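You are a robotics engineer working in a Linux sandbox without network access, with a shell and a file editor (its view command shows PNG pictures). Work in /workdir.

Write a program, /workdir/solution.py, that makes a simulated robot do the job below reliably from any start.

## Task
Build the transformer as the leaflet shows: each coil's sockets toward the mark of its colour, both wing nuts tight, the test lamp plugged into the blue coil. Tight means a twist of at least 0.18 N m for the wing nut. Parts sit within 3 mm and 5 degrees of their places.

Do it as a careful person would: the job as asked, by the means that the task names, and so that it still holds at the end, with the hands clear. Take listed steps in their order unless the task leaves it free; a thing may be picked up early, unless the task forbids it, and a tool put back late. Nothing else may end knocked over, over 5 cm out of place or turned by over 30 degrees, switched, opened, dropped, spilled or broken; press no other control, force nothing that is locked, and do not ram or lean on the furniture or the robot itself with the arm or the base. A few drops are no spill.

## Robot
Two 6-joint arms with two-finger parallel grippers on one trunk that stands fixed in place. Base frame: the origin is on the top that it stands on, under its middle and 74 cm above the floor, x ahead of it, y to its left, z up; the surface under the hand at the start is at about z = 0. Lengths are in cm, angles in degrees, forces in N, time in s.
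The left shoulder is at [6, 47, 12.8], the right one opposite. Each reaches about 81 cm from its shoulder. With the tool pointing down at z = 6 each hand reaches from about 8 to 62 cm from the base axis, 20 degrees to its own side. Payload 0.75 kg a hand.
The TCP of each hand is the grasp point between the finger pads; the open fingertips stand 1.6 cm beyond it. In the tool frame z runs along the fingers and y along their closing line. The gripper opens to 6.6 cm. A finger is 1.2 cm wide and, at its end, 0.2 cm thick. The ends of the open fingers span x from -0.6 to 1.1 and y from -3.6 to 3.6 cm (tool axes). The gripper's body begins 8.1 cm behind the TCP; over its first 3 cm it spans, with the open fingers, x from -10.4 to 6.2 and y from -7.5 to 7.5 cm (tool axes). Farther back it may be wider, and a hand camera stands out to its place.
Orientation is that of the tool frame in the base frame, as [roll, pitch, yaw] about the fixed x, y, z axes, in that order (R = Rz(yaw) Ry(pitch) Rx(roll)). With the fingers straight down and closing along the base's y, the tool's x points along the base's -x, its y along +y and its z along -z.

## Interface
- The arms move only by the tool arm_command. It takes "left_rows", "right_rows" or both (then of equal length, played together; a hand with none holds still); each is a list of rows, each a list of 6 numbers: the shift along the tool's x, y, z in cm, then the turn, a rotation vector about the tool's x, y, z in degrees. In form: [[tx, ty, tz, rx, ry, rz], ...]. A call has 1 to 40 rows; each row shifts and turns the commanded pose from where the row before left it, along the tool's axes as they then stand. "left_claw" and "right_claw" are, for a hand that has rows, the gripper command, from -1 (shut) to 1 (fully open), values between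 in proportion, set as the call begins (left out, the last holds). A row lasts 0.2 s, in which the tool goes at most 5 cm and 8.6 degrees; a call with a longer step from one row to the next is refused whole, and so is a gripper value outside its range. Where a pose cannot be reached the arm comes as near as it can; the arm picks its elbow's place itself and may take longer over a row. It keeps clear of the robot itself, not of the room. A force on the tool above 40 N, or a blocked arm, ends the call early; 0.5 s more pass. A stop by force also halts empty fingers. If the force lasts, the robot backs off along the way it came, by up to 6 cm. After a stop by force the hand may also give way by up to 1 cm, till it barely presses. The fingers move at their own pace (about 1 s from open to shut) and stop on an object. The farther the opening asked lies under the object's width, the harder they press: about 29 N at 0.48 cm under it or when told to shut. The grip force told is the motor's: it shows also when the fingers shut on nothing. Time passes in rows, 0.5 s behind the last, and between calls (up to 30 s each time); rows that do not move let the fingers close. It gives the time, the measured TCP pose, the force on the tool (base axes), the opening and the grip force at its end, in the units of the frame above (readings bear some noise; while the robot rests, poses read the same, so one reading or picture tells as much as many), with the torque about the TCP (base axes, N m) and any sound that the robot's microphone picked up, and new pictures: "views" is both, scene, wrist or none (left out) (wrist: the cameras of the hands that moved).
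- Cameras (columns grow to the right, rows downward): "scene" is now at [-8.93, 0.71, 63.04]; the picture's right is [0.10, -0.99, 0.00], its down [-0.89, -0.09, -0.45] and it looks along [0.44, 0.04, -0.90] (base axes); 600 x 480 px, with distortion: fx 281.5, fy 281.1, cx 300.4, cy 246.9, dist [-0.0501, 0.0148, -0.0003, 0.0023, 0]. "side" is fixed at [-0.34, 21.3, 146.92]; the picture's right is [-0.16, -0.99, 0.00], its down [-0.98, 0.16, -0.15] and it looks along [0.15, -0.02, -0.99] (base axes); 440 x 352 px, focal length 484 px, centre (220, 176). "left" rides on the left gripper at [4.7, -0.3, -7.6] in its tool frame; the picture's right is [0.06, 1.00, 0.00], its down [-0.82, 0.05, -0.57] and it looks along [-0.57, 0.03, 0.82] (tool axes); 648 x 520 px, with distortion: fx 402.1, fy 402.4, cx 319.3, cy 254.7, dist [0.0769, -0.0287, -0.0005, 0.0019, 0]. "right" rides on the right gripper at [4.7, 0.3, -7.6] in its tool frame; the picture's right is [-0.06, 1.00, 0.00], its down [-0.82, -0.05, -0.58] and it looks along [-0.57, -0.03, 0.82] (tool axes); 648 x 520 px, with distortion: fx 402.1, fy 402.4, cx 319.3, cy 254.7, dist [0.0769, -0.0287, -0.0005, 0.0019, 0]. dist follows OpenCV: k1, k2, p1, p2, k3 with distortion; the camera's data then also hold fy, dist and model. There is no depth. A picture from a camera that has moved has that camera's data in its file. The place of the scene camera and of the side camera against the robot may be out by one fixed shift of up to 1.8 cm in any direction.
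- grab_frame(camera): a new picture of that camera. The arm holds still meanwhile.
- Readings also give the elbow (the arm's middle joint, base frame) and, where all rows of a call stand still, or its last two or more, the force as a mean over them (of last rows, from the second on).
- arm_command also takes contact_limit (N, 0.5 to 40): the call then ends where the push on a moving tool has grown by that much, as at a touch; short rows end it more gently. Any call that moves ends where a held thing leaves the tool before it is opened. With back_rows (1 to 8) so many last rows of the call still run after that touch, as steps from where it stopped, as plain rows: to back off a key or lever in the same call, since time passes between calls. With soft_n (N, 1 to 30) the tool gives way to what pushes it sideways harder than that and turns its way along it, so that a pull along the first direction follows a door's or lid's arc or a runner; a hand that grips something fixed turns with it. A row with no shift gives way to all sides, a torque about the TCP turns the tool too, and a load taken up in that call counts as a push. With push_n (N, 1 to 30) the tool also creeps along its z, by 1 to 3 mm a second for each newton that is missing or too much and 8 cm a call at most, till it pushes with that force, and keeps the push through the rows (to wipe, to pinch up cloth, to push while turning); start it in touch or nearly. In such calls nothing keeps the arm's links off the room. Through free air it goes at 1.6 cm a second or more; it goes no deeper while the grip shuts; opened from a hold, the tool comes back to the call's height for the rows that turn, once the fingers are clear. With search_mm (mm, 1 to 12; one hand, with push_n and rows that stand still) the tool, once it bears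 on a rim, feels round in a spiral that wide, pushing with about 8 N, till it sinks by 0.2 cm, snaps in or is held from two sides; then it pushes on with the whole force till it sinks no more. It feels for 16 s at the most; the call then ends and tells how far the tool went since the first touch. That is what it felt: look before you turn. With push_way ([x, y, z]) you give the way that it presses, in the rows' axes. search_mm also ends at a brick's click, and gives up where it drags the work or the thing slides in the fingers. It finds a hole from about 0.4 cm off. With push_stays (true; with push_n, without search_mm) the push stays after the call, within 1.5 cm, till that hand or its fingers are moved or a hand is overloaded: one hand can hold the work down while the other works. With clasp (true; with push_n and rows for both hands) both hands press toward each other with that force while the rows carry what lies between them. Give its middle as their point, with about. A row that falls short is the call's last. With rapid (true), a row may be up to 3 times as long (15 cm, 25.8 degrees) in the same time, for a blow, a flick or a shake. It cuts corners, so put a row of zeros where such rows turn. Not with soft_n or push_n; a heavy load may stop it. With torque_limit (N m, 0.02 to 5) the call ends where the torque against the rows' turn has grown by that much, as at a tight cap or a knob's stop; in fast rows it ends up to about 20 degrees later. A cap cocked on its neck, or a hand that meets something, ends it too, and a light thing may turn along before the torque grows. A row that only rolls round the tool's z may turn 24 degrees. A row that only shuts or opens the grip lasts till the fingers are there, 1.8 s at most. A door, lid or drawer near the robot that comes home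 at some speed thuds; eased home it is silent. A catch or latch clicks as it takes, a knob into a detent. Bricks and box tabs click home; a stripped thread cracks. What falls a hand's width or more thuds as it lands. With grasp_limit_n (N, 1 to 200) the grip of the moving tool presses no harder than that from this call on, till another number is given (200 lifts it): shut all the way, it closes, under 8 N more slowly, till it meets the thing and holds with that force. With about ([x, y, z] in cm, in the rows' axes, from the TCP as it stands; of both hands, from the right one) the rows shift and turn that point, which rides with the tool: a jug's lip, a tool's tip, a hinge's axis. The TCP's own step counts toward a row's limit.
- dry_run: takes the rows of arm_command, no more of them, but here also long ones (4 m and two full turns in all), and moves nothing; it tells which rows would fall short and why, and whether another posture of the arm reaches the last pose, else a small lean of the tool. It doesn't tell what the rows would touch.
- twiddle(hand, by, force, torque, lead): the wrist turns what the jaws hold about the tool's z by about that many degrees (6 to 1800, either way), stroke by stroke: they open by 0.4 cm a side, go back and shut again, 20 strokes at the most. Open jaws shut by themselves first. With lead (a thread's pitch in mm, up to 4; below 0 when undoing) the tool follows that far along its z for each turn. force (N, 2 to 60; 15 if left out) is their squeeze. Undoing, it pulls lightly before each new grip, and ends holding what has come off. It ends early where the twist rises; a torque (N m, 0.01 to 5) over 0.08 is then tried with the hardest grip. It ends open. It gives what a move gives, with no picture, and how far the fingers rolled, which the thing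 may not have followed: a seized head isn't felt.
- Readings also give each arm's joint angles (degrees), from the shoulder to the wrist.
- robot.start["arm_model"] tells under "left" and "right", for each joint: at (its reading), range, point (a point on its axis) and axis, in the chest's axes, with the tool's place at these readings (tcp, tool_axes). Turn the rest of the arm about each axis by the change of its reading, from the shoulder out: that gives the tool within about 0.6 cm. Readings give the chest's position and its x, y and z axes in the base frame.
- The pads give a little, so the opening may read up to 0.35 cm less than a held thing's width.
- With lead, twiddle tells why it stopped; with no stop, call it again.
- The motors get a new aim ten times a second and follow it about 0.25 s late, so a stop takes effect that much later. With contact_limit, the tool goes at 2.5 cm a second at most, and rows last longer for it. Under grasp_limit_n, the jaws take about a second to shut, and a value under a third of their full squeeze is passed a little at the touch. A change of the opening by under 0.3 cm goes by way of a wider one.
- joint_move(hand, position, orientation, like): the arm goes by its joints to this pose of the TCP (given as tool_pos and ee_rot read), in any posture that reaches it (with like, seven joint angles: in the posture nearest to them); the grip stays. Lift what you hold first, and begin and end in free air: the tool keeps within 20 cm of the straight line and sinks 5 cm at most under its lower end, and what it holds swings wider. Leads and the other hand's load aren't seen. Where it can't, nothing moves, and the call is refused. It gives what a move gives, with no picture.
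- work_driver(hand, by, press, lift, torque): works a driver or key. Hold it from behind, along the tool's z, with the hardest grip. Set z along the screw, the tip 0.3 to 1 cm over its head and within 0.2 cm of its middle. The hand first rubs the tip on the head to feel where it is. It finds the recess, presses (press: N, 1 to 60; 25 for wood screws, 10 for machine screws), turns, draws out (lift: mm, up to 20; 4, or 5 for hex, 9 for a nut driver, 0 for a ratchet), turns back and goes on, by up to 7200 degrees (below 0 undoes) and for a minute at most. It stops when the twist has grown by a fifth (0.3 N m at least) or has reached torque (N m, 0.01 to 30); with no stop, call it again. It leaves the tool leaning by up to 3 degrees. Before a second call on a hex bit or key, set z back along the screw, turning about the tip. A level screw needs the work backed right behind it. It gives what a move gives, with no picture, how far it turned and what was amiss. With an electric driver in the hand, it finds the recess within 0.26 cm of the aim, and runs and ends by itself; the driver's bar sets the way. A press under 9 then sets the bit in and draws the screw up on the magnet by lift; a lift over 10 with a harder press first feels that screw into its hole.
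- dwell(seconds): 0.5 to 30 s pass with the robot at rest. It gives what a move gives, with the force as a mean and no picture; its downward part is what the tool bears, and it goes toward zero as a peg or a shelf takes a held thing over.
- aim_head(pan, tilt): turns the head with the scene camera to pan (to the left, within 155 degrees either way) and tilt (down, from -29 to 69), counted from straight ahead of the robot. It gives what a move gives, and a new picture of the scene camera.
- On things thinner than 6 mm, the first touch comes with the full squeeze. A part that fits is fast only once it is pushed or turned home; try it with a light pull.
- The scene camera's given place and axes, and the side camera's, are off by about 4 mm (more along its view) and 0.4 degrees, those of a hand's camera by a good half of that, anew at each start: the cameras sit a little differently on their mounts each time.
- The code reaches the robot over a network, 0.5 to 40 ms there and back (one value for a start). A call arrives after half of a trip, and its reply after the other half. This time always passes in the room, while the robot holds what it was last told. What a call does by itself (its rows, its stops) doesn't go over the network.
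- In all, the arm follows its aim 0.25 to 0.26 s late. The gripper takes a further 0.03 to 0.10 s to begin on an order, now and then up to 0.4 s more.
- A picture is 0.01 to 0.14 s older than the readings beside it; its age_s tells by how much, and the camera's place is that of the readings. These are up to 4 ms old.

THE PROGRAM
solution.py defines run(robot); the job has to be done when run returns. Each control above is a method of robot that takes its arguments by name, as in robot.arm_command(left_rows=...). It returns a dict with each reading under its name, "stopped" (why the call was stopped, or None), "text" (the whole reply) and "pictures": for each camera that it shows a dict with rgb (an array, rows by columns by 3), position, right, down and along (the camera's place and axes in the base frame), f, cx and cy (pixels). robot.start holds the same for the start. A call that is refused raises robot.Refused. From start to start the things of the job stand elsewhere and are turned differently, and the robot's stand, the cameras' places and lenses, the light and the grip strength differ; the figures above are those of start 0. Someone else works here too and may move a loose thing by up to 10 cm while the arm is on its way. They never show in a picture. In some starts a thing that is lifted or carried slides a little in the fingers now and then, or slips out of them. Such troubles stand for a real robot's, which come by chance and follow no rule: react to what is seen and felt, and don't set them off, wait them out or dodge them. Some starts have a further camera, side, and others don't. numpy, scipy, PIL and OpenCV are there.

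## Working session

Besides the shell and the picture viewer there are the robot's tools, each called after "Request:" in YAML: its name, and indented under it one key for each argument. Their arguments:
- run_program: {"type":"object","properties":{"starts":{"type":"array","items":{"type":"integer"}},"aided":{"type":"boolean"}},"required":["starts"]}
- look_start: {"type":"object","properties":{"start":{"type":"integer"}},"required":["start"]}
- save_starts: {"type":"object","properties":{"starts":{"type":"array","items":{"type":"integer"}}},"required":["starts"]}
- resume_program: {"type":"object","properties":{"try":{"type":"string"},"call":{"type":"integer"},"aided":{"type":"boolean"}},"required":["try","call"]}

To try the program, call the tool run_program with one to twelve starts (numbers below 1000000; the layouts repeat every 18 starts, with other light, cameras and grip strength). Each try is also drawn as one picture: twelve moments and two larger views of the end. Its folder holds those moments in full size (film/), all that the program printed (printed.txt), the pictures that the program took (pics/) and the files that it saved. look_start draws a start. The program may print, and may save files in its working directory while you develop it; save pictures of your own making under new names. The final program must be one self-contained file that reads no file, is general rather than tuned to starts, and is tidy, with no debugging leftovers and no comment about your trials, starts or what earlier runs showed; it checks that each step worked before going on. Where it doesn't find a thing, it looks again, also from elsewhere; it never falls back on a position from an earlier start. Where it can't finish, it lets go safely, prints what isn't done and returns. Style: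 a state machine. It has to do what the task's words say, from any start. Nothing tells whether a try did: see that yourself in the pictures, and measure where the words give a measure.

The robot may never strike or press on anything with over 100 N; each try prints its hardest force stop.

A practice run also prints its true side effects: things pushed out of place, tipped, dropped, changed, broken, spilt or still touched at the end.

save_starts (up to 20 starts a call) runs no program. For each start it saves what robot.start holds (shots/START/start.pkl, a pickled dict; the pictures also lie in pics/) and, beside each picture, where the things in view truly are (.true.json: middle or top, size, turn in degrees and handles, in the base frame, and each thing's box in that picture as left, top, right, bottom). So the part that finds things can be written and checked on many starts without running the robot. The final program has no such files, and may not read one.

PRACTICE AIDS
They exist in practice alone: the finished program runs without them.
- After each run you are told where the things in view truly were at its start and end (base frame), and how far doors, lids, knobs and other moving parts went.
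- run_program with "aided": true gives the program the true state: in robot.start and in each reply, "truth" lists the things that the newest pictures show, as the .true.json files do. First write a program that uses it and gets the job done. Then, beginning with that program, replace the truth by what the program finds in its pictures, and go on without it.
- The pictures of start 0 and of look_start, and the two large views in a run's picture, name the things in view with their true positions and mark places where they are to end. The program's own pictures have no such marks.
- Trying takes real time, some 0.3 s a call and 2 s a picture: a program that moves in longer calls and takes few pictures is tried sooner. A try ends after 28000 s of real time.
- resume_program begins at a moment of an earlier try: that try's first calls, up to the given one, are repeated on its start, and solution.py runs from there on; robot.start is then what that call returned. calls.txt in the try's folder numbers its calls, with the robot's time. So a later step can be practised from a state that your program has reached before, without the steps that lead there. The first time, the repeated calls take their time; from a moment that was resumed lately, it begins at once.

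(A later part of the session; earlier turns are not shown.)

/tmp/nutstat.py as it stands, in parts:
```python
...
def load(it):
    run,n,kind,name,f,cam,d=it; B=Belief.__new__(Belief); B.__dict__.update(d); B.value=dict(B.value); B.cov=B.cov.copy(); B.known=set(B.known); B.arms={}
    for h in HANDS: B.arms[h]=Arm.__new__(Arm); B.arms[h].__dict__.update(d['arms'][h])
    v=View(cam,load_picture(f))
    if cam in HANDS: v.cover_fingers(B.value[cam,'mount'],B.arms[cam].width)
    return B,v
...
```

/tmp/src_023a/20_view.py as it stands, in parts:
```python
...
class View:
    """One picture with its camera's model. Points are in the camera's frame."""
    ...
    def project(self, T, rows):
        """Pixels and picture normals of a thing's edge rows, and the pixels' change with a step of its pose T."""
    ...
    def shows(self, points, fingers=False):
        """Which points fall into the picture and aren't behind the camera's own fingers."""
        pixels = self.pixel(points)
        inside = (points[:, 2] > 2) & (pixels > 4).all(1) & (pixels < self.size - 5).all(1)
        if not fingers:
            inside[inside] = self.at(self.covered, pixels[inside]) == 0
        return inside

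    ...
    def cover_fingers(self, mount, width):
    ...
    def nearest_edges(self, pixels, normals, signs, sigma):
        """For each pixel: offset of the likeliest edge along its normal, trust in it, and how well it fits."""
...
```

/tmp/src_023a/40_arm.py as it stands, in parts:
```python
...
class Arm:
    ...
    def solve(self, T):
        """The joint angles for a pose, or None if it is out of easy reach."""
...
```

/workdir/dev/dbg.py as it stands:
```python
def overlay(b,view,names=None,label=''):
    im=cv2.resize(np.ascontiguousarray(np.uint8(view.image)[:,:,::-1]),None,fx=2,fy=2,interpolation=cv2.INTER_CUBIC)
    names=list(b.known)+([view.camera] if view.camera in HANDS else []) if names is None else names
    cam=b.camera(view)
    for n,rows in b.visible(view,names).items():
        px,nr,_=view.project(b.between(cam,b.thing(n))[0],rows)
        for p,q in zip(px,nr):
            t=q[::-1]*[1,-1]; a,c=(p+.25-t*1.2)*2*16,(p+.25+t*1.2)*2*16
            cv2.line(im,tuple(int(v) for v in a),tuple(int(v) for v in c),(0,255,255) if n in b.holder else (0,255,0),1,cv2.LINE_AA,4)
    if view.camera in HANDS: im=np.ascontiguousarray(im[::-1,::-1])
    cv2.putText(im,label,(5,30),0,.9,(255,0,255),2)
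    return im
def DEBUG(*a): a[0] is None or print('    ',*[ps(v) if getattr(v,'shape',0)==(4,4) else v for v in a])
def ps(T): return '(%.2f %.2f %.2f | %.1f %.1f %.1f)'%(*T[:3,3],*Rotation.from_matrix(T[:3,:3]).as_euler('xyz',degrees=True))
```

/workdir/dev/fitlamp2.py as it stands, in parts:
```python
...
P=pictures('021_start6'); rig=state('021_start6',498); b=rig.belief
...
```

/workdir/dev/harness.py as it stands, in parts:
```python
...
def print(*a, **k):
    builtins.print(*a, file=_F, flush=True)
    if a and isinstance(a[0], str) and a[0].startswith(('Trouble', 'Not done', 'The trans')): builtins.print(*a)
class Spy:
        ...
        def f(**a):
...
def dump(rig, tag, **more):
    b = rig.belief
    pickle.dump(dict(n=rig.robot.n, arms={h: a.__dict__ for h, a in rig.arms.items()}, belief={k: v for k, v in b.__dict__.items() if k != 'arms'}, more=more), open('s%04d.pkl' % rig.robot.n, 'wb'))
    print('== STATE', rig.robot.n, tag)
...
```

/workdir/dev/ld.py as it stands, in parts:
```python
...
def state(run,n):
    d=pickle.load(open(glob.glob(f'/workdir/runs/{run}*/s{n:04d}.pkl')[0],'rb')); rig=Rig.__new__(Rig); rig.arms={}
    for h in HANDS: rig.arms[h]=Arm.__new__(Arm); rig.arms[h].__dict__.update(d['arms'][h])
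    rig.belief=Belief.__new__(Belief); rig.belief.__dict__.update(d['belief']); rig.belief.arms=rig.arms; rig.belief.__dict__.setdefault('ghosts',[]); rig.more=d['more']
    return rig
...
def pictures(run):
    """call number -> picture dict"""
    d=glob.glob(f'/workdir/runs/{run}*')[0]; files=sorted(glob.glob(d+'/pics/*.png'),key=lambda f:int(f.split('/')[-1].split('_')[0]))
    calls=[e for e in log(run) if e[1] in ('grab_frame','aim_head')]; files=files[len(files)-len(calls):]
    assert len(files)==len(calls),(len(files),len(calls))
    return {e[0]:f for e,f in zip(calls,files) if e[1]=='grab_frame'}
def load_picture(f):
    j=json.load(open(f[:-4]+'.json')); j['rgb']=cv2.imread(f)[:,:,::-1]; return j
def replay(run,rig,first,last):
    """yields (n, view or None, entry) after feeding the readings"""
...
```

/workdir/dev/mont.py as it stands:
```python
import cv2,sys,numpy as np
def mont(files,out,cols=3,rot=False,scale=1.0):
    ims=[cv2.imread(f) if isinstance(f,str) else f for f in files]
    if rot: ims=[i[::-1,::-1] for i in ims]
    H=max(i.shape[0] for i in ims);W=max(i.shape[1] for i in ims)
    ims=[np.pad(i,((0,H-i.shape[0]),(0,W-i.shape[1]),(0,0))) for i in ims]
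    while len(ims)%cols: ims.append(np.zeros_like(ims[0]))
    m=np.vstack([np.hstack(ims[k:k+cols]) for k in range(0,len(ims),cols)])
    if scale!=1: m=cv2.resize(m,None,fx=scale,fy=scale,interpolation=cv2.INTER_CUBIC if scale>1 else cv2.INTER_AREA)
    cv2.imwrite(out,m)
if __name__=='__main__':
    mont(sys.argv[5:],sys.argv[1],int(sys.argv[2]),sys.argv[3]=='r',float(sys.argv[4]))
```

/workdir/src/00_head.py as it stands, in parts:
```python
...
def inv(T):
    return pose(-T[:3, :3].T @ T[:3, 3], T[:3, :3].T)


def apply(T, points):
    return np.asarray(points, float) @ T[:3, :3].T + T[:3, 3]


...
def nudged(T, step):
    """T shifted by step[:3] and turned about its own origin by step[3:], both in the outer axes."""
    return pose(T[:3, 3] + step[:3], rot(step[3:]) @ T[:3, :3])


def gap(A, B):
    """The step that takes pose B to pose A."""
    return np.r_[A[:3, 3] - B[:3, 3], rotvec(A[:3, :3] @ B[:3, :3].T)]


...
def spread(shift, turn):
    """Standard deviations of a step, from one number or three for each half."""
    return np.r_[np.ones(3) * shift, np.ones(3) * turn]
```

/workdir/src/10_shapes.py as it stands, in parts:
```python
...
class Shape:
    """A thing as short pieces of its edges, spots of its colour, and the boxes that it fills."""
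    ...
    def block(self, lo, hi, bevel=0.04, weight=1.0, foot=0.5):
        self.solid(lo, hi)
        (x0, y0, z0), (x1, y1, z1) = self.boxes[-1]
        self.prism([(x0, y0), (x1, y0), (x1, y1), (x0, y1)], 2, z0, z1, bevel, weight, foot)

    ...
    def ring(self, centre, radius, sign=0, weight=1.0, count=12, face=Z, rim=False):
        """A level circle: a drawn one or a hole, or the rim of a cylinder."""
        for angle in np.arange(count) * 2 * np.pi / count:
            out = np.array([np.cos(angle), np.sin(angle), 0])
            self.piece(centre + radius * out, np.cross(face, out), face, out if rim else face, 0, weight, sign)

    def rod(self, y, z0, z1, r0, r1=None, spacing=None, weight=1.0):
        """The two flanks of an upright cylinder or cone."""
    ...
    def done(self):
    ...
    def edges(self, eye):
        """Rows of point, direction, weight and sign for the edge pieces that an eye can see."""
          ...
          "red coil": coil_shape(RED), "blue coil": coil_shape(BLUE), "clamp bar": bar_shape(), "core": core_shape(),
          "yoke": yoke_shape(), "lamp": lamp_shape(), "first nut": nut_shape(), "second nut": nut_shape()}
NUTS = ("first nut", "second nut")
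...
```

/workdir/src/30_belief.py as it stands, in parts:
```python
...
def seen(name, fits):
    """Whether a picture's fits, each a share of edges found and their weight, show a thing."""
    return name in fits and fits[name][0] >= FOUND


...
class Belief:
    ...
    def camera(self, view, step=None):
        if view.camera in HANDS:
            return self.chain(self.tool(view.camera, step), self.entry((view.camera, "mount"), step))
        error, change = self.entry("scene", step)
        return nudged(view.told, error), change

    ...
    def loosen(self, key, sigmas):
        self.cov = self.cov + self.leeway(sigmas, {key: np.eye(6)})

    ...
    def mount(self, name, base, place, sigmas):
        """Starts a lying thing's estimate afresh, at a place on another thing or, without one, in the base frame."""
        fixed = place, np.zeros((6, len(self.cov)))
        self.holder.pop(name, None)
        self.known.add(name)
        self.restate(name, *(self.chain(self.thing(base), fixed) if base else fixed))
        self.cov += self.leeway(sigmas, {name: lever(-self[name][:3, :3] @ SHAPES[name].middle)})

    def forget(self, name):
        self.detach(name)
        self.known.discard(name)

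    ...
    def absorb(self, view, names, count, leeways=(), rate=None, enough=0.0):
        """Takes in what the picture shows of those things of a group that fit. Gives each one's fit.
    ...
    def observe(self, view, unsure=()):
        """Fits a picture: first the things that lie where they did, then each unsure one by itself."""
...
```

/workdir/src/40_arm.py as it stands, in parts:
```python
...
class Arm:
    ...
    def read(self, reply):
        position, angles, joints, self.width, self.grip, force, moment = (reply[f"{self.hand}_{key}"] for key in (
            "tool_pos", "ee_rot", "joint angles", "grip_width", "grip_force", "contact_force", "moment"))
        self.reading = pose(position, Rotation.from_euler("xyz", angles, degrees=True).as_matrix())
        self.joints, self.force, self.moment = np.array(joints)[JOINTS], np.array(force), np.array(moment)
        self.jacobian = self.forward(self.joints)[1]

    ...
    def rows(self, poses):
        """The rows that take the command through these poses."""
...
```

View /tmp/m.png

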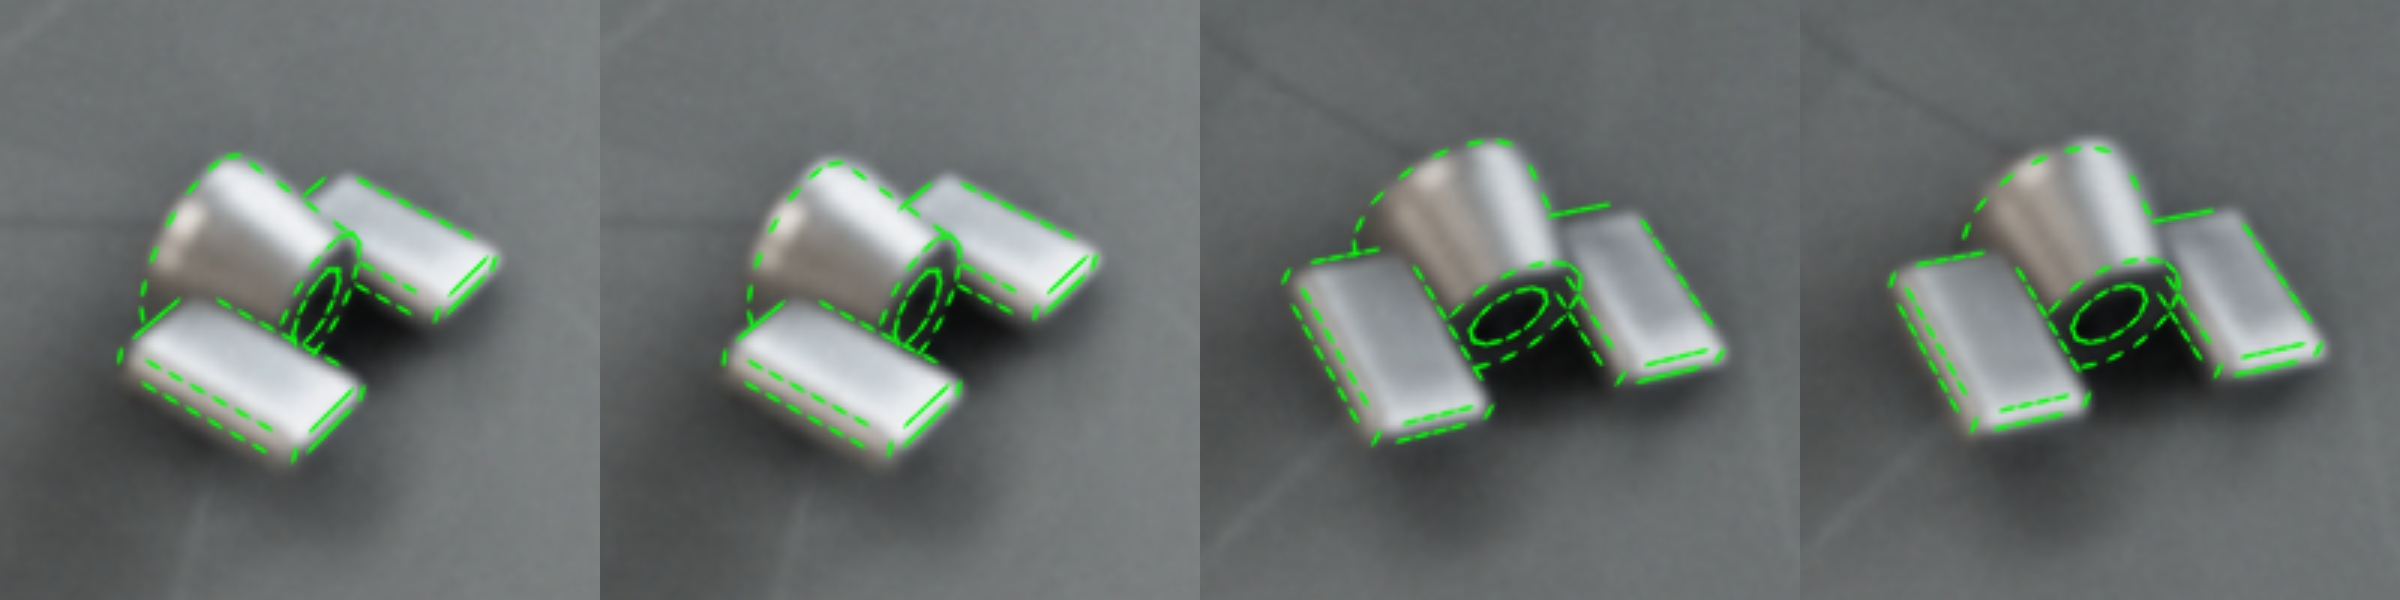

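```bash
cd /workdir; cat dev/fitlamp2.py | head -60; cat dev/bench.py | head -50
```

```text
exec(open('/workdir/dev/ld.py').read())
DEBUG=lambda *a:0
import os
if not os.path.exists('/tmp/lampset.pkl'):
    S=[]
    for st in (1,2,4,5,6,7,8):
        run='018_start%d'%st
        ns=sorted(int(f[-8:-4]) for f in glob.glob(f'/workdir/runs/{run}/s0*.pkl'))
        for n0,n1 in zip(ns,ns[1:]):
            rig=state(run,n0); b=rig.belief; s=rig.more['state']; name=rig.more['job']['name']
            if name!='lamp' or st==1 and n0>440: continue
            def add(v,n): S.append((st,n,dict(v.__dict__,image=np.uint8(v.image),cache={}),inv(b.camera(v)[0])@b['lamp']))
            if s=='pick':
                k=0
                for n,v,e in replay(run,rig,n0,n1):
                    if v is not None and k<2:
                        k+=1; b.loosen('lamp',spread([.3,.3,.02],[.1,.1,3])); b.observe(v,['lamp']); add(v,n)
            if s=='inspect' or s=='choose' and 'lamp' in rig.more['job']['built']:
                P=pictures(run); v=View('right',load_picture(P[n0])); v.cover_fingers(b.value['right','mount'],6.6); add(v,n0)
            if s=='plug':
                P=pictures(run); v=View('right',load_picture(P[n0])); v.cover_fingers(b.value['right','mount'],rig.arms['right'].width); add(v,n0)
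    pickle.dump(S,open('/tmp/lampset.pkl','wb'))
S=[]
for st in (0,1,2,4,5,6,7,8):
    run='018_start%d'%st; b=state(run,9).belief
    for v in views(run,9):
        if v.camera=='right': S.append([st,9,v]+[inv(b.camera(v)[0])@b['lamp']]*2)
for st,n,vd,T in pickle.load(open('/tmp/lampset.pkl','rb')):
    v=View.__new__(View); v.__dict__.update(vd); v.image=np.float32(v.image); S.append([st,n,v,T,T])
for n0,n1,ns in ((486,498,(489,491)),):
    rig=state('021_start6',n0); b=rig.belief; k=0
    for n,v,e in replay('021_start6',rig,n0,n1):
        if n in ns: b.loosen('lamp',spread([.3,.3,.02],[.1,.1,3])); b.observe(v,['lamp']); S.insert(0,[0,n,v]+[inv(b.camera(v)[0])@b['lamp']]*2)
P=pictures('021_start6'); rig=state('021_start6',498); b=rig.belief
for n in (498,500,508,534):
    v=View('right',load_picture(P[n])); v.cover_fingers(b.value['right','mount'],3.45); S.insert(0,[0,n,v]+[inv(b.camera(v)[0])@b['lamp']]*2)
names='hx hy h bev rc zc r0 z1 r1 z2 r2 z3 r3 rp lp tp rt'.split()
p=np.array([.83,1.79,1.9,.15,.505,2.35,.38,2.83,.575,3.24,.58,3.6,.33,.16,1.35,.25,.08])
def shape(p):
    hx,hy,h,bev,rc,zc,r0,z1,r1,z2,r2,z3,r3,rp,lp,tp,rt=p
    s=Shape(0.35); s.block([-hx,-hy,0],[hx,hy,h],bev,foot=1)
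    s.rod(0,h,zc,rc,spacing=.2); s.ring([0,0,h],rc,count=20,face=-Z,rim=True)
    s.bulb([(zc,r0),(z1,r1),(z2,r2),(z3,r3)],.5)
    for k in (1,-1): s.rod(k*PIN,-lp+tp,0,rp,spacing=.25); s.rod(k*PIN,-lp,-lp+tp,rt,rp,spacing=.12)
    return s.done()
sig=np.array([.1,.03,.1,.03]+[.15]*7+[.003,.15,.003,.03,.1,.05]); p0=p.copy()
for it,sg in enumerate((4,4,3,3,2,2,1.5,1.2,1,1,1,1,1,1,1,1)):
    sh=shape(p); H=np.diag(1/sig**2); g=(p0-p)/sig**2; keep=[]; fits=[]
    alts=[shape(p+1e-4*e) for e in np.eye(len(p))]
    for item in S:
        st,n,v,T,T0=item; eye=inv(T)[:3,3]; rows=sh.edges(eye); ok=v.shows(apply(T,rows[:,:3]))&((rows[:,2]>-.02)|(st==0 and n>400))
        px,nr,sl=v.project(T,rows); off,tr,me=v.nearest_edges(px,nr,rows[:,7],sg); w=rows[:,6]*tr*ok/sg**2
        fits.append((me*ok)@rows[:,6]/(ok@rows[:,6]))
        B=np.zeros((len(rows),len(p)))
        for k,a in enumerate(alts):
            r2=a.edges(eye)
            if r2.shape==rows.shape: B[:,k]=((v.project(T,r2)[0]-px)*nr).sum(1)/1e-4
        B[np.abs(B)>500]=0
        A=np.einsum('ni,nij->nj',nr,sl); P=np.diag(1/spread(.2,2.5 if st==0 and n>400 else .6)**2)
        Haa=A.T@(A*w[:,None])+P; ga=A.T@(w*off)+P@gap(T0,T); Hab=A.T@(B*w[:,None])
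exec(open('/workdir/dev/ld.py').read())
DEBUG=lambda *a:0
if len(sys.argv)>2: exec(open(sys.argv[2]).read())
rng=np.random.default_rng(1); res=collections.defaultdict(list); t0=time.time()
for st,n,name,vd,bd,ad in pickle.load(open('/tmp/set.pkl','rb')):
    v=View.__new__(View); v.__dict__.update(vd); v.image=np.float32(v.image); h=v.camera
    for rep in range(2):
        b=Belief.__new__(Belief); b.__dict__.update(pickle.loads(pickle.dumps(bd))); b.arms={}; b.known.discard('lamp holder')
        for k in HANDS: b.arms[k]=Arm.__new__(Arm); b.arms[k].__dict__.update(ad[k])
        f0=pooled(b.refine(v,b.work() if sys.argv[1]=='arm' else [name],b.still,(1,1))[2],SHAPES)
        if sys.argv[1]=='arm':
            ref=b.relative(h,'stand'); s=spread(.5,1.2); b.value[h,'residue']=b.value[h,'residue']+(inj:=s*rng.normal(size=6)); b.loosen((h,'residue'),spread(.1,.25))
            f=b.observe(v); err=gap(b.relative(h,'stand'),ref); ok=norm(err[:3])<.2; claimed=pooled(f,b.work())[0]>=FOUND
        else:
            ref=b.value[name]; sl,sw=((.4,4),(.3,10))[rep]; step=lever(ref[:3,3]-Z)@(inj:=spread([sl,0,sl],[0,sw,0])*rng.normal(size=6)); b.value[name]=nudged(ref,step)
            f=b.follow(v,name,.08,1.5); err=gap(b.value[name],ref); ok=norm(err[:3])<.15 and norm(err[3:])<2.5; claimed=seen(name,f)
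        if not ok: print(st,n,name,'inj',np.round(inj,1),'err',np.round(err,2),np.round(pooled(f,b.work() if sys.argv[1]=='arm' else [name]),2),'ref',np.round(f0,2),'doubt',b.doubt(name,'stand')[:3])
        res[name].append('ok' if ok else 'WRONG' if claimed else 'miss')
print({k:dict(collections.Counter(v)) for k,v in res.items()}); print(collections.Counter(sum(res.values(),[])),'%.0fs'%(time.time()-t0))
```

```bash
cd /workdir; sed -n '60,80p' dev/fitlamp2.py; cat > dev/fitnut.py <<'E'
exec(open('/workdir/dev/ld.py').read())
DEBUG=lambda *a:0
import os,re
if not os.path.exists('/tmp/nutset.pkl'):
    S=[]
    def add(tag,n,v,b,name): S.append((tag,n,dict(v.__dict__,image=np.uint8(v.image),cache={}),inv(b.camera(v)[0])@b[name]))
    run='023_start6'; name='second nut'; T0=state(run,458).belief[name]
    for n0,ns in ((458,(461,463)),(471,(474,476)),(481,(484,486)),(491,(494,496)),(501,(504,506))):
        rig=state(run,n0); b=rig.belief
        for n,v,e in replay(run,rig,n0,ns[-1]):
            if n in ns:
                b.forget(name); b.observe(v); b.mount(name,None,T0,spread([.4,.4,.1],4)); f=b.absorb(v,[name],8); print(n,f)
                if f and f[name][0]>.45: add('side',n,v,b,name)
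    for st in (0,6,9,10,11,19):
        run='019_start%d'%st; P=pictures(run)
        ns=sorted(int(f[-8:-4]) for f in glob.glob(f'/workdir/runs/{run}/s0*.pkl'))
        for n0,n1 in zip(ns,ns[1:]):
            rig=state(run,n0); b=rig.belief; s=rig.more['state']; name=rig.more['job']['name']
            if name not in NUTS: continue
            h=rig.more['grasp'][0]
            if s=='pick':
                for n,v,e in replay(run,rig,n0,n1):
                    if v is not None:
                        b.loosen(name,spread([.3,.3,.02],[.1,.1,3]))
                        if seen(name,b.observe(v,[name])): add('board',n,v,b,name)
                        break
            if s in('screw','place') and n0 in P:
                v=View(h,load_picture(P[n0])); v.cover_fingers(b.value[h,'mount'],rig.arms[h].width); add('held',n0,v,b,name)
    pickle.dump(S,open('/tmp/nutset.pkl','wb'))
S=[]
for tag,n,vd,T in pickle.load(open('/tmp/nutset.pkl','rb')):
    v=View.__new__(View); v.__dict__.update(vd); v.image=np.float32(v.image); S.append([tag,n,v,T,T])
names='r0 r1 h hole t y0 y1 z0 z1 bev'.split()
p=np.array([.81,.65,1.19,.335,.15,.6,1.7,.35,2.02,.125])
def shape(p):
    r0,r1,h,hole,t,y0,y1,z0,z1,bev=p
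    s=Shape(0.3); s.rod(0,0,h,r0,r1); s.ring([0,0,.03],r0,weight=.4,count=16,face=-Z,rim=True); s.ring([0,0,h],r1,count=16,rim=True); s.ring([0,0,h],hole,weight=1.5)
    for k in (1,-1): s.block([-t,k*y0,z0],[t,k*y1,z1],bev,foot=1)
    return s.done()
sig=np.array([.05]*6+[.01,.1,.05,.02]); p0=p.copy()
for it,sg in enumerate((1,3,2,2,1.5,1.2,1,1,1,1,1,1)):
    sh=shape(p); H=np.diag(1/sig**2); g=(p0-p)/sig**2; keep=[]; fits=collections.defaultdict(list)
    alts=[shape(p+1e-4*e) for e in np.eye(len(p))]
    for item in S:
        tag,n,v,T,T0=item; eye=inv(T)[:3,3]; rows=sh.edges(eye); ok=v.shows(apply(T,rows[:,:3]))
        px,nr,sl=v.project(T,rows); off,tr,me=v.nearest_edges(px,nr,rows[:,7],sg); w=rows[:,6]*tr*ok/sg**2*(4 if tag=='side' else 1 if tag=='board' else .4)
        fits[tag].append((me*ok)@rows[:,6]/(ok@rows[:,6]))
        B=np.zeros((len(rows),len(p)))
        for k,a in enumerate(alts):
            r2=a.edges(eye)
            if r2.shape==rows.shape: B[:,k]=((v.project(T,r2)[0]-px)*nr).sum(1)/1e-4
        B[np.abs(B)>500]=0
        A=np.einsum('ni,nij->nj',nr,sl); P=np.diag(1/(spread(.3,4) if tag=='side' else spread(.08,.7))**2)
        Haa=A.T@(A*w[:,None])+P; ga=A.T@(w*off)+P@gap(T0,T); Hab=A.T@(B*w[:,None])
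        K=np.linalg.inv(Haa); H+=B.T@(B*w[:,None])-Hab.T@K@Hab; g+=B.T@(w*off)-Hab.T@K@ga; keep.append((K,ga,Hab))
    d=np.linalg.solve(H,g); p=p+d
    for item,(K,ga,Hab) in zip(S,keep): item[3]=nudged(item[3],K@(ga-Hab@d))
    if it in (0,6,11): print({k:round(float(np.mean(v)),3) for k,v in fits.items()},dict(zip(names,np.round(p,3).tolist())))
print(np.round(fits['side'],2))
for tag in fits: print(tag,np.mean([gap(inv(i[4])@i[3],np.eye(4)) for i in S if i[0]==tag],0),np.std([gap(inv(i[4])@i[3],np.eye(4)) for i in S if i[0]==tag],0))
E
OPENBLAS_NUM_THREADS=1 python dev/fitnut.py 2>&1 | tail -20
```

```text
        Haa=A.T@(A*w[:,None])+P; ga=A.T@(w*off)+P@gap(T0,T); Hab=A.T@(B*w[:,None])
        H+=B.T@(B*w[:,None])-Hab.T@np.linalg.solve(Haa,Hab); g+=B.T@(w*off)-Hab.T@np.linalg.solve(Haa,ga); keep.append((item,Haa,ga,Hab))
    d=np.linalg.solve(H,g); p=p+d
    for item,Haa,ga,Hab in keep: item[3]=nudged(item[3],np.linalg.solve(Haa,ga-Hab@d))
    it%5 or print(it,p,'%.3f'%np.mean(fits))
print(dict(zip(names,np.round(p,3)))); print(np.sqrt(np.diag(np.linalg.inv(H)))); print(np.round(fits,2))
sh=shape(p); ims=[]
for st,n,v,T,T0 in S[:20]:
    rows=sh.edges(inv(T)[:3,3]); px,nr,_=v.project(T,rows); c=np.int32(px.mean(0)); k=3
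    im=cv2.resize(np.uint8(v.image)[:,:,::-1].copy(),None,fx=k,fy=k,interpolation=cv2.INTER_CUBIC)
    for a,q in zip(px,nr):
        t=q[::-1]*[1,-1]; cv2.line(im,tuple(int(x) for x in (a+.33-t)*k*16),tuple(int(x) for x in (a+.33+t)*k*16),(0,255,0),1,cv2.LINE_AA,4)
    im=cv2.getRectSubPix(im,(460,460),(float(c[0]*k),float(c[1]*k)))[::-1,::-1]; ims.append(im)
mont(ims[:6]+ims[-2:],'/tmp/m.jpg',4)
Traceback (most recent call last):
  File "/workdir/dev/fitnut.py", line 31, in <module>
    for tag,n,vd,T in pickle.load(open('/tmp/nutset.pkl','rb')):
        ^^^^^^^^^^
ValueError: too many values to unpack (expected 4)
```

```bash
cd /workdir; wc -l src/*.py; cat src/00_head.py src/10_shapes.py
```

```text
  106 src/00_head.py
  305 src/10_shapes.py
  115 src/20_view.py
  401 src/30_belief.py
  226 src/40_arm.py
  224 src/50_plan.py
  218 src/60_hand.py
  356 src/70_job.py
 1951 total
"""Builds the demountable transformer: core, coils, yoke, clamp bar, wing nuts, test lamp.

Every part has an edge model. Each picture is fitted with these models and refines one common estimate
of the parts' poses, the cameras' mounts and the arms' errors. A state machine picks each part, checks
it in the hand, sets it in by small felt steps and checks its seat. Units: cm, degrees, N.
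"""
import collections
import contextlib
import itertools
import operator

import cv2
import numpy as np
from scipy.spatial.transform import Rotation

# ------------------------------------------------------------------------------------------ geometry

X, Y, Z = np.eye(3)
DOWN = np.diag([-1.0, 1.0, -1.0])
CORNERS = np.array(list(itertools.product((0, 1), repeat=3)))


def rot(axis, degrees=1.0):
    return cv2.Rodrigues(np.radians(np.asarray(axis, float) * degrees))[0]


def rotvec(R):
    return Rotation.from_matrix(R).as_rotvec(degrees=True)


def pose(p=(0, 0, 0), R=np.eye(3)):
    T = np.eye(4)
    T[:3, :3], T[:3, 3] = R, p
    return T


def turned(yaw):
    return pose(R=rot(Z, yaw))


def inv(T):
    return pose(-T[:3, :3].T @ T[:3, 3], T[:3, :3].T)


def apply(T, points):
    return np.asarray(points, float) @ T[:3, :3].T + T[:3, 3]


def norm(v):
    return np.linalg.norm(v, axis=-1)


def unit(v):
    return v / np.maximum(norm(v), 1e-9)[..., None]


def wrap(degrees, period=360):
    return (degrees + period / 2) % period - period / 2


def yaw_of(T):
    return np.degrees(np.arctan2(T[1, 0] - T[0, 1], T[0, 0] + T[1, 1]))


def tilt_of(T):
    return np.degrees(np.arccos(np.clip(T[2, 2], -1, 1)))


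def nudged(T, step):
    """T shifted by step[:3] and turned about its own origin by step[3:], both in the outer axes."""
    return pose(T[:3, 3] + step[:3], rot(step[3:]) @ T[:3, :3])


def gap(A, B):
    """The step that takes pose B to pose A."""
    return np.r_[A[:3, 3] - B[:3, 3], rotvec(A[:3, :3] @ B[:3, :3].T)]


def shifted(T, shift):
    return pose(T[:3, 3] + shift, T[:3, :3])


def raised(T, height):
    return shifted(T, height * Z)


def lever(offset):
    """Maps a step of a rigid body about one point to the same step about a point that far off."""
    x, y, z = np.radians(offset)
    M = np.eye(6)
    M[:3, 3:] = [[0, z, -y], [-z, 0, x], [y, -x, 0]]
    return M


def both(R):
    """Turns both halves of a step."""
    M = np.zeros((6, 6))
    M[:3, :3] = M[3:, 3:] = R[:3, :3]
    return M


def spread(shift, turn):
    """Standard deviations of a step, from one number or three for each half."""
    return np.r_[np.ones(3) * shift, np.ones(3) * turn]


# -------------------------------------------------------------------------------------------- models

CONVEX, CONCAVE, SMOOTH, FLANK = range(4)
RED, BLUE, DARK, BRIGHT = range(4)


class Shape:
    """A thing as short pieces of its edges, spots of its colour, and the boxes that it fills."""

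    def __init__(self, spacing=0.45, symmetric=True):
        self.spacing, self.symmetric = spacing, symmetric
        self.pieces, self.spots, self.boxes = [], [], []

    def piece(self, point, along, face1, face2, bevel=0.0, weight=1.0, sign=0, kind=CONVEX):
        self.pieces.append(np.r_[point, along, face1, face2, bevel, weight, sign, kind])

    def line(self, a, b, face1, face2, bevel=0.0, weight=1.0, sign=0, kind=CONVEX):
        length = norm(b - a)
        count, margin = max(1, round(length / self.spacing)), min(0.3, (0.1 + bevel) / length)
        for t in margin + (1 - 2 * margin) * (np.arange(count) + 0.5) / count:
            self.piece(a + t * (b - a), (b - a) / length, face1, face2, bevel, weight, sign, kind)

    def solid(self, lo, hi):
        self.boxes.append([np.minimum(lo, hi), np.maximum(lo, hi)])

    def prism(self, outline, axis, start, end, bevel=0.04, weight=1.0, foot=0.5):
        """A counterclockwise outline drawn out along an axis; foot weighs the edges that it stands on."""
        w, u, v = np.roll(np.eye(3), -axis, 0)
        corners = [a * u + b * v for a, b in outline]
        following = corners[1:] + corners[:1]
        sides = [unit(np.cross(q - p, w)) for p, q in zip(corners, following)]
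        for i, (p, q) in enumerate(zip(corners, following)):
            for level, cap in ((start, -w), (end, w)):
                low = min(cap[2], sides[i][2]) < -0.5
                self.line(p + level * w, q + level * w, sides[i], cap, bevel, weight * (foot if low else 1))
            ridge = (p + start * w, p + end * w, sides[i - 1], sides[i])
            if np.cross(sides[i - 1], sides[i]) @ w > 0:
                self.line(*ridge, bevel, weight)
            else:
                self.line(*ridge, 0, 0.3 * weight, kind=CONCAVE)

    def block(self, lo, hi, bevel=0.04, weight=1.0, foot=0.5):
        self.solid(lo, hi)
        (x0, y0, z0), (x1, y1, z1) = self.boxes[-1]
        self.prism([(x0, y0), (x1, y0), (x1, y1), (x0, y1)], 2, z0, z1, bevel, weight, foot)

    def patch(self, centre, u, v, weight=1.0, sign=0):
        """A flat rectangle with half sides u and v; sign is 1 if it is darker than its ground, -1 if lighter."""
        corners = np.array(centre) + [-u - v, u - v, u + v, v - u]
        face = unit(np.cross(u, v))
        for a, b in zip(corners, np.roll(corners, -1, 0)):
            self.line(a, b, face, face, 0, weight, sign)

    def ring(self, centre, radius, sign=0, weight=1.0, count=12, face=Z, rim=False):
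        """A level circle: a drawn one or a hole, or the rim of a cylinder."""
        for angle in np.arange(count) * 2 * np.pi / count:
            out = np.array([np.cos(angle), np.sin(angle), 0])
            self.piece(centre + radius * out, np.cross(face, out), face, out if rim else face, 0, weight, sign)

    def rod(self, y, z0, z1, r0, r1=None, spacing=None, weight=1.0):
        """The two flanks of an upright cylinder or cone."""
        r1 = r1 or r0
        count = max(1, round((z1 - z0) / (spacing or self.spacing)))
        for t, way in itertools.product((np.arange(count) + 0.5) / count, (1, -1)):
            self.piece([0, y, z0 + t * (z1 - z0)], way * Z, way * (r1 - r0) / (z1 - z0) * X, Z,
                       r0 + t * (r1 - r0), weight, kind=FLANK)
        r = 0.85 * min(r0, r1)
        self.solid([-r, y - r, z0], [r, y + r, z1])

    def bulb(self, profile, weight):
        """A round body on the z axis, from pairs of level and radius, that shows by its outline alone."""
        slopes = [(r1 - r0) / (z1 - z0) for (z0, r0), (z1, r1) in zip(profile, profile[1:])]
        for (z0, r0), (z1, r1), below, above in zip(profile, profile[1:], slopes, slopes[1:] + [-99]):
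            self.rod(0, z0, z1, r0, r1)
            for out in (rot(Z, angle) @ X for angle in range(0, 360, 15)):
                self.piece(z1 * Z + r1 * out, np.cross(Z, out), unit(out - below * Z), unit(out - above * Z),
                           weight=weight, kind=SMOOTH)

    def paint(self, colour, xs, ys, z):
        self.spots += [[x, y, z, colour] for x in xs for y in ys]

    def done(self):
        self.pieces, self.spots = np.array(self.pieces), np.array(self.spots, float).reshape(-1, 4)
        self.boxes = np.array(self.boxes, float).reshape(-1, 2, 3)
        self.points = self.pieces[:, :3]
        self.lo, self.hi = self.boxes[:, 0].min(0), self.boxes[:, 1].max(0)
        self.middle, self.radius = (self.lo + self.hi) / 2, norm(self.points[:, :2]).max()
        self.frame, self.weight = frame_points(self.boxes), self.edges(np.array([10, 10, 30]))[:, 6].sum()
        return self

    def edges(self, eye):
        """Rows of point, direction, weight and sign for the edge pieces that an eye can see."""
        point, along, face1, face2 = (self.pieces[:, i:i + 3] for i in (0, 3, 6, 9))
        bevel, weight, sign, kind = self.pieces[:, 12:].T
        view = unit(eye - point)
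        less, more = np.sort([(face1 * view).sum(1), (face2 * view).sum(1)], 0)
        across, outward = unit(np.cross(along, view)), face1 + face2
        skyline, flank = less < 0.03, kind == FLANK
        bulge = np.where(skyline[:, None], across * np.sign((across * outward).sum(1))[:, None], unit(outward))
        lean = face1[:, :1] * along[:, 2:] * view[:, 2:] / np.maximum(norm(view[:, :2]), 1e-6)[:, None]
        radial = lean * unit(view * [1, 1, 0]) + np.sqrt(np.maximum(1 - lean ** 2, 0)) * across
        point = point + bevel[:, None] * np.where(flank[:, None], radial, bulge - outward)
        along = np.where(flank[:, None], unit(along + radial * face1[:, :1]), along)
        crease = ~flank & ~skyline & ((face1 * face2).sum(1) < 0.9)
        weight = weight * np.where(crease, np.where(bevel > 0.12, 0.1, 0.5), 1)
        shown = np.choose(kind.astype(int), [more > 0.12, less > 0.1, skyline & (more > 0), np.abs(lean[:, 0]) < 1])
        shown &= (np.abs((along * view).sum(1)) < 0.97) & (weight > 0)
        rows = np.c_[point, along, weight, sign][shown]
        return rows[~hidden(self.boxes, eye, rows[:, :3])]


def hidden(boxes, eye, points, margin=-0.03):
    """Which points lie behind the boxes for an eye."""
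    ray = (points - eye + 1e-9)[:, None]
    t0, t1 = (boxes[:, 0] - margin - eye) / ray, (boxes[:, 1] + margin - eye) / ray
    enter, leave = np.minimum(t0, t1).max(2), np.maximum(t0, t1).min(2)
    return ((enter < leave) & (leave > 0) & (enter < 1 - 0.1 / norm(ray))).any(1)


def distance(boxes, points, which=np.min):
    """How far the nearest of the points, or another, is from the boxes; below zero inside one."""
    outside = np.maximum(boxes[:, 0] - points[:, None], points[:, None] - boxes[:, 1])
    return which((norm(np.maximum(outside, 0)) + np.minimum(outside.max(2), 0)).min(1))


def frame_points(boxes, spacing=1.0):
    """Points along the boxes' edges."""
    found = []
    for (lo, hi), axis in itertools.product(boxes, range(3)):
        ticks = [np.linspace(a, b, 2 + (i == axis) * int((b - a) / spacing)) for i, (a, b) in enumerate(zip(lo, hi))]
        found += itertools.product(*ticks)
    return np.unique(found, axis=0)


# The kit's measures. A part's origin is under its middle; built in, its x points away from the marks.
BOARD_TOP, PLATE_TOP = 1.0, 2.8
LIMB, POST, MARK = 3.7, 7.8, np.array([-6.65, 3.7, 0])
CORE_HEIGHT, BAR_LEVEL, BAR_THICKNESS, STUD_TOP = 6.6, 8.6, 0.8, 10.6
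SOCKETS = np.array([-4.19, 0, 1.7])
PIN, PIN_LENGTH = 0.95, 1.35


def board_shape():
    s = Shape(1.2)
    s.block([-13, -30, -1], [13, 30, 0], 0.15, 0.3, 0.3)
    s.patch([0, 0, 0], 12.61 * X, 29.61 * Y, 0.7, 1)
    return s.done()


def stand_shape():
    s = Shape(0.7, symmetric=False)
    s.block([-7.5, -10, -1.5], [5, 10, 0], 0.3, 0.5, 0)
    s.spacing = 0.45
    for k in (1, -1):
        s.block([-2.18, k * 4.77, 0], [2.18, k * 6.38, 1.99], 0.08, 1, 0.3)
        s.block([k * 1.07, -4.85, 0], [k * 1.62, 4.85, 0.74], 0.05, 0.7, 0.3)
        s.rod(k * POST, 0.3, 8.56, 0.515)
        s.rod(k * POST, 8.56, STUD_TOP - 0.15, 0.29, spacing=0.3)
        s.ring([0, k * POST, 8.56], 0.515, weight=0.5, rim=True)
        s.ring([0, k * POST, STUD_TOP + 0.02], 0.22, weight=0.5, count=8, rim=True)
        s.patch(MARK * [1, k, 1], 0.755 * X, 2.505 * Y, 2)
    return s.done()


def core_shape():
    s, h = Shape(), CORE_HEIGHT
    s.prism([(-4.7, 0), (4.7, 0), (4.7, h), (2.7, h), (2.7, 1.98), (-2.7, 1.98), (-2.7, h), (-4.7, h)], 0, -1, 1)
    s.solid([-1, -4.7, 0], [1, 4.7, 2])
    for k in (1, -1):
        s.solid([-1, k * LIMB - 1, 0], [1, k * LIMB + 1, h])
        s.rod(k * LIMB, h, h + 0.35, 0.245, spacing=0.15)
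    return s.done()


def coil_shape(colour):
    s = Shape(symmetric=False)
    s.block([-2.6, -2.6, 3.9], [2.6, 2.6, 4.19], foot=0)
    s.block([-2.6, -2.6, 0], [2.6, 2.6, 0.3], weight=0.3, foot=1)
    s.solid([-2.4, -2.4, 0], [2.4, 2.4, 4.1])
    s.patch([0, 0, 4.19], 1.075 * X, 1.075 * Y, 1, 1)
    s.block([-5.29, -2.19, 0], [-2.4, 2.19, 1.7], 0.08)
    s.patch([-5.29, 0, 0.79], -1.81 * Y, 0.565 * Z, 1, -1)
    for k in (1, -1):
        s.ring(SOCKETS + k * PIN * Y, 0.2, 1)
        s.ring(SOCKETS + k * PIN * Y, 0.37, -1)
    s.paint(colour, (-1.8, 1.8), (-1.8, 0, 1.8), 4.2)
    s.paint(colour, (-4.8,), (-1.7, 0, 1.7), 1.7)
    return s.done()


def yoke_shape():
    s = Shape()
    s.block([-1, -4.7, 0], [1, 4.7, 2])
    for k, way in itertools.product((1, -1), repeat=2):
        s.ring([0, k * LIMB, 1 + way], 0.295, 1, 1.5, face=way * Z)
    return s.done()


def bar_shape():
    s = Shape(0.6)
    s.block([-1, -9, 0], [1, 9, BAR_THICKNESS])
    for k in (1, -1):
        s.ring([0, k * POST, BAR_THICKNESS], 0.355, weight=1.5)
    s.paint(DARK, (0,), np.linspace(-8, 8, 9), BAR_THICKNESS)
    return s.done()


def nut_shape():
    s = Shape(0.3)
    s.rod(0, 0, 1.19, 0.81, 0.65)
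    s.ring([0, 0, 0.03], 0.81, weight=0.4, count=16, face=-Z, rim=True)
    s.ring([0, 0, 1.19], 0.65, count=16, rim=True)
    s.ring([0, 0, 1.19], 0.335, weight=1.5)
    for radius, count in ((0.335, 12), (0.81, 20)):
        s.ring([0, 0, 0], radius, count=count, face=-Z)
    for k in (1, -1):
        s.block([-0.15, k * 0.6, 0.35], [0.15, k * 1.7, 2.02], 0.125, foot=1)
    s.paint(BRIGHT, (0,), (-1.4, -0.9, 0.9, 1.4), 2)
    return s.done()


def lamp_shape():
    s = Shape(0.35)
    s.prism([(-0.86, -1.8), (0.86, -1.8), (0.86, 1.8), (-0.86, 1.8)], 2, 0, 1.81, 0.19, foot=1)
    s.solid([-0.82, -1.76, 0.04], [0.82, 1.76, 1.77])
    s.rod(0, 1.81, 2.34, 0.5, spacing=0.2)
    s.ring([0, 0, 1.81], 0.5, count=20, face=-Z, rim=True)
    s.bulb([(2.34, 0.4), (2.77, 0.575), (3.18, 0.583), (3.6, 0.3)], 0.5)
    for k in (1, -1):
        s.rod(k * PIN, 0.2 - PIN_LENGTH, 0, 0.16, weight=0.4)
    s.paint(BRIGHT, (-0.4, 0.4), (-1.3, -0.8, 0.8, 1.3), 1.8)
    return s.done()


def rests_shape():
    s = Shape()
    for y in (5, -5):
        s.block([-2, y - 0.4, -0.8], [2, y + 0.4, 0])
    return s.done()


def holder_shape():
    s = Shape()
    s.block([-1.5, -2.5, -1.65], [1.5, 2.5, -0.05], 0.1)
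    for k in (1, -1):
        s.ring([0, k * PIN, -0.05], 0.24, 1, 1.5)
    return s.done()


SHAPES = {"stand": stand_shape(), "board": board_shape(), "bar rests": rests_shape(), "lamp holder": holder_shape(),
          "red coil": coil_shape(RED), "blue coil": coil_shape(BLUE), "clamp bar": bar_shape(), "core": core_shape(),
          "yoke": yoke_shape(), "lamp": lamp_shape(), "first nut": nut_shape(), "second nut": nut_shape()}
NUTS = ("first nut", "second nut")
PARTS = ("red coil", "blue coil", "clamp bar", "core", "yoke", "lamp", *NUTS)
FIXTURES = {"clamp bar": "bar rests", "lamp": "lamp holder"}
SCENERY = ("board", "bar rests")

# How each kind of part may lie once it has fallen over; the nearer to being set up again, the earlier.
# A nut that is let go at its first slant rights itself.
TOPPLED = {"core": [rot(Y, 90)], "bar": [], "yoke": [rot(X, 90), rot(Y, 90)],
           "coil": [rot(X, 90), rot(X, -90), rot(Y, 90), rot(Y, 180)],
           "nut": [rot(Y, 34), *(rot(X, roll) @ rot(Y, 90) for roll in (0, 20, -20)), rot(Y, 124), rot(Y, 180)],
           "lamp": [rot(Y, 90), rot(X, 90), rot(X, 130)]}


def kind_of(name):
    return name.split()[-1]


def attitudes(name):
    """The poses in which a part lies on level ground, with its middle over the origin. The lamp can't stand."""
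    shape, turns = SHAPES[name], [np.eye(3)] * (name != "lamp") + TOPPLED[kind_of(name)]
    return [pose([*(-R @ shape.middle)[:2], -(np.r_[shape.frame, shape.points] @ R[2]).min()], R) for R in turns]


def finger_outline(width, side):
    """A finger's outline as the hand's camera sees it, in the tool frame: down the back, up the front."""
    corners = np.array([[-3.03, 0.79, -6.45], [-0.138, 0, 1.617], [0.863, 0, 1.617], [0.863, 0.15, 1.617],
                        [1.775, 2.189, -3.0]])
    return (corners + width / 2 * Y) * [1, side, 1]


def finger_edges(width):
    """Edge rows (as Shape.edges gives them) of both fingers."""
    rows = []
    for side in (1, -1):
        top, back, front, outer, base = finger_outline(width, side)
        for a, b, count in ((top, back, 18), (back, front, 6), (outer, (outer + base) / 2, 12)):
            for t in np.linspace(0.15, 0.88, count):
                rows.append(np.r_[a + t * (b - a), -side * unit(b - a), 1, 1])
    return np.array(rows)


def hand_boxes(width):
    """The room that a hand takes up, in the tool frame."""
    boxes = [[[-3.5, -7.5, -20], [3.5, 7.5, -8.1]], [[-10.4, -2.5, -14], [-3.5, 2.5, -8.1]],
             [[3.5, -1.5, -12], [6.2, 1.5, -7.3]]]
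    for z0, z1, x0, x1, thick in ((0.8, 1.6, -0.45, 1.05, 0.5), (0, 0.8, -0.7, 1.2, 0.85),
                                  (-1, 0, -1.1, 1.4, 1.3), (-2, -1, -1.45, 1.6, 1.75),
                                  (-4.5, -2, -2.3, 2.1, 2.4), (-8.1, -4.5, -3.3, 3.0, 2.6)):
        boxes += [[[x0, width / 2, z0], [x1, width / 2 + thick, z1]],
                  [[x0, -width / 2 - thick, z0], [x1, -width / 2, z1]]]
    return np.array(boxes)
```

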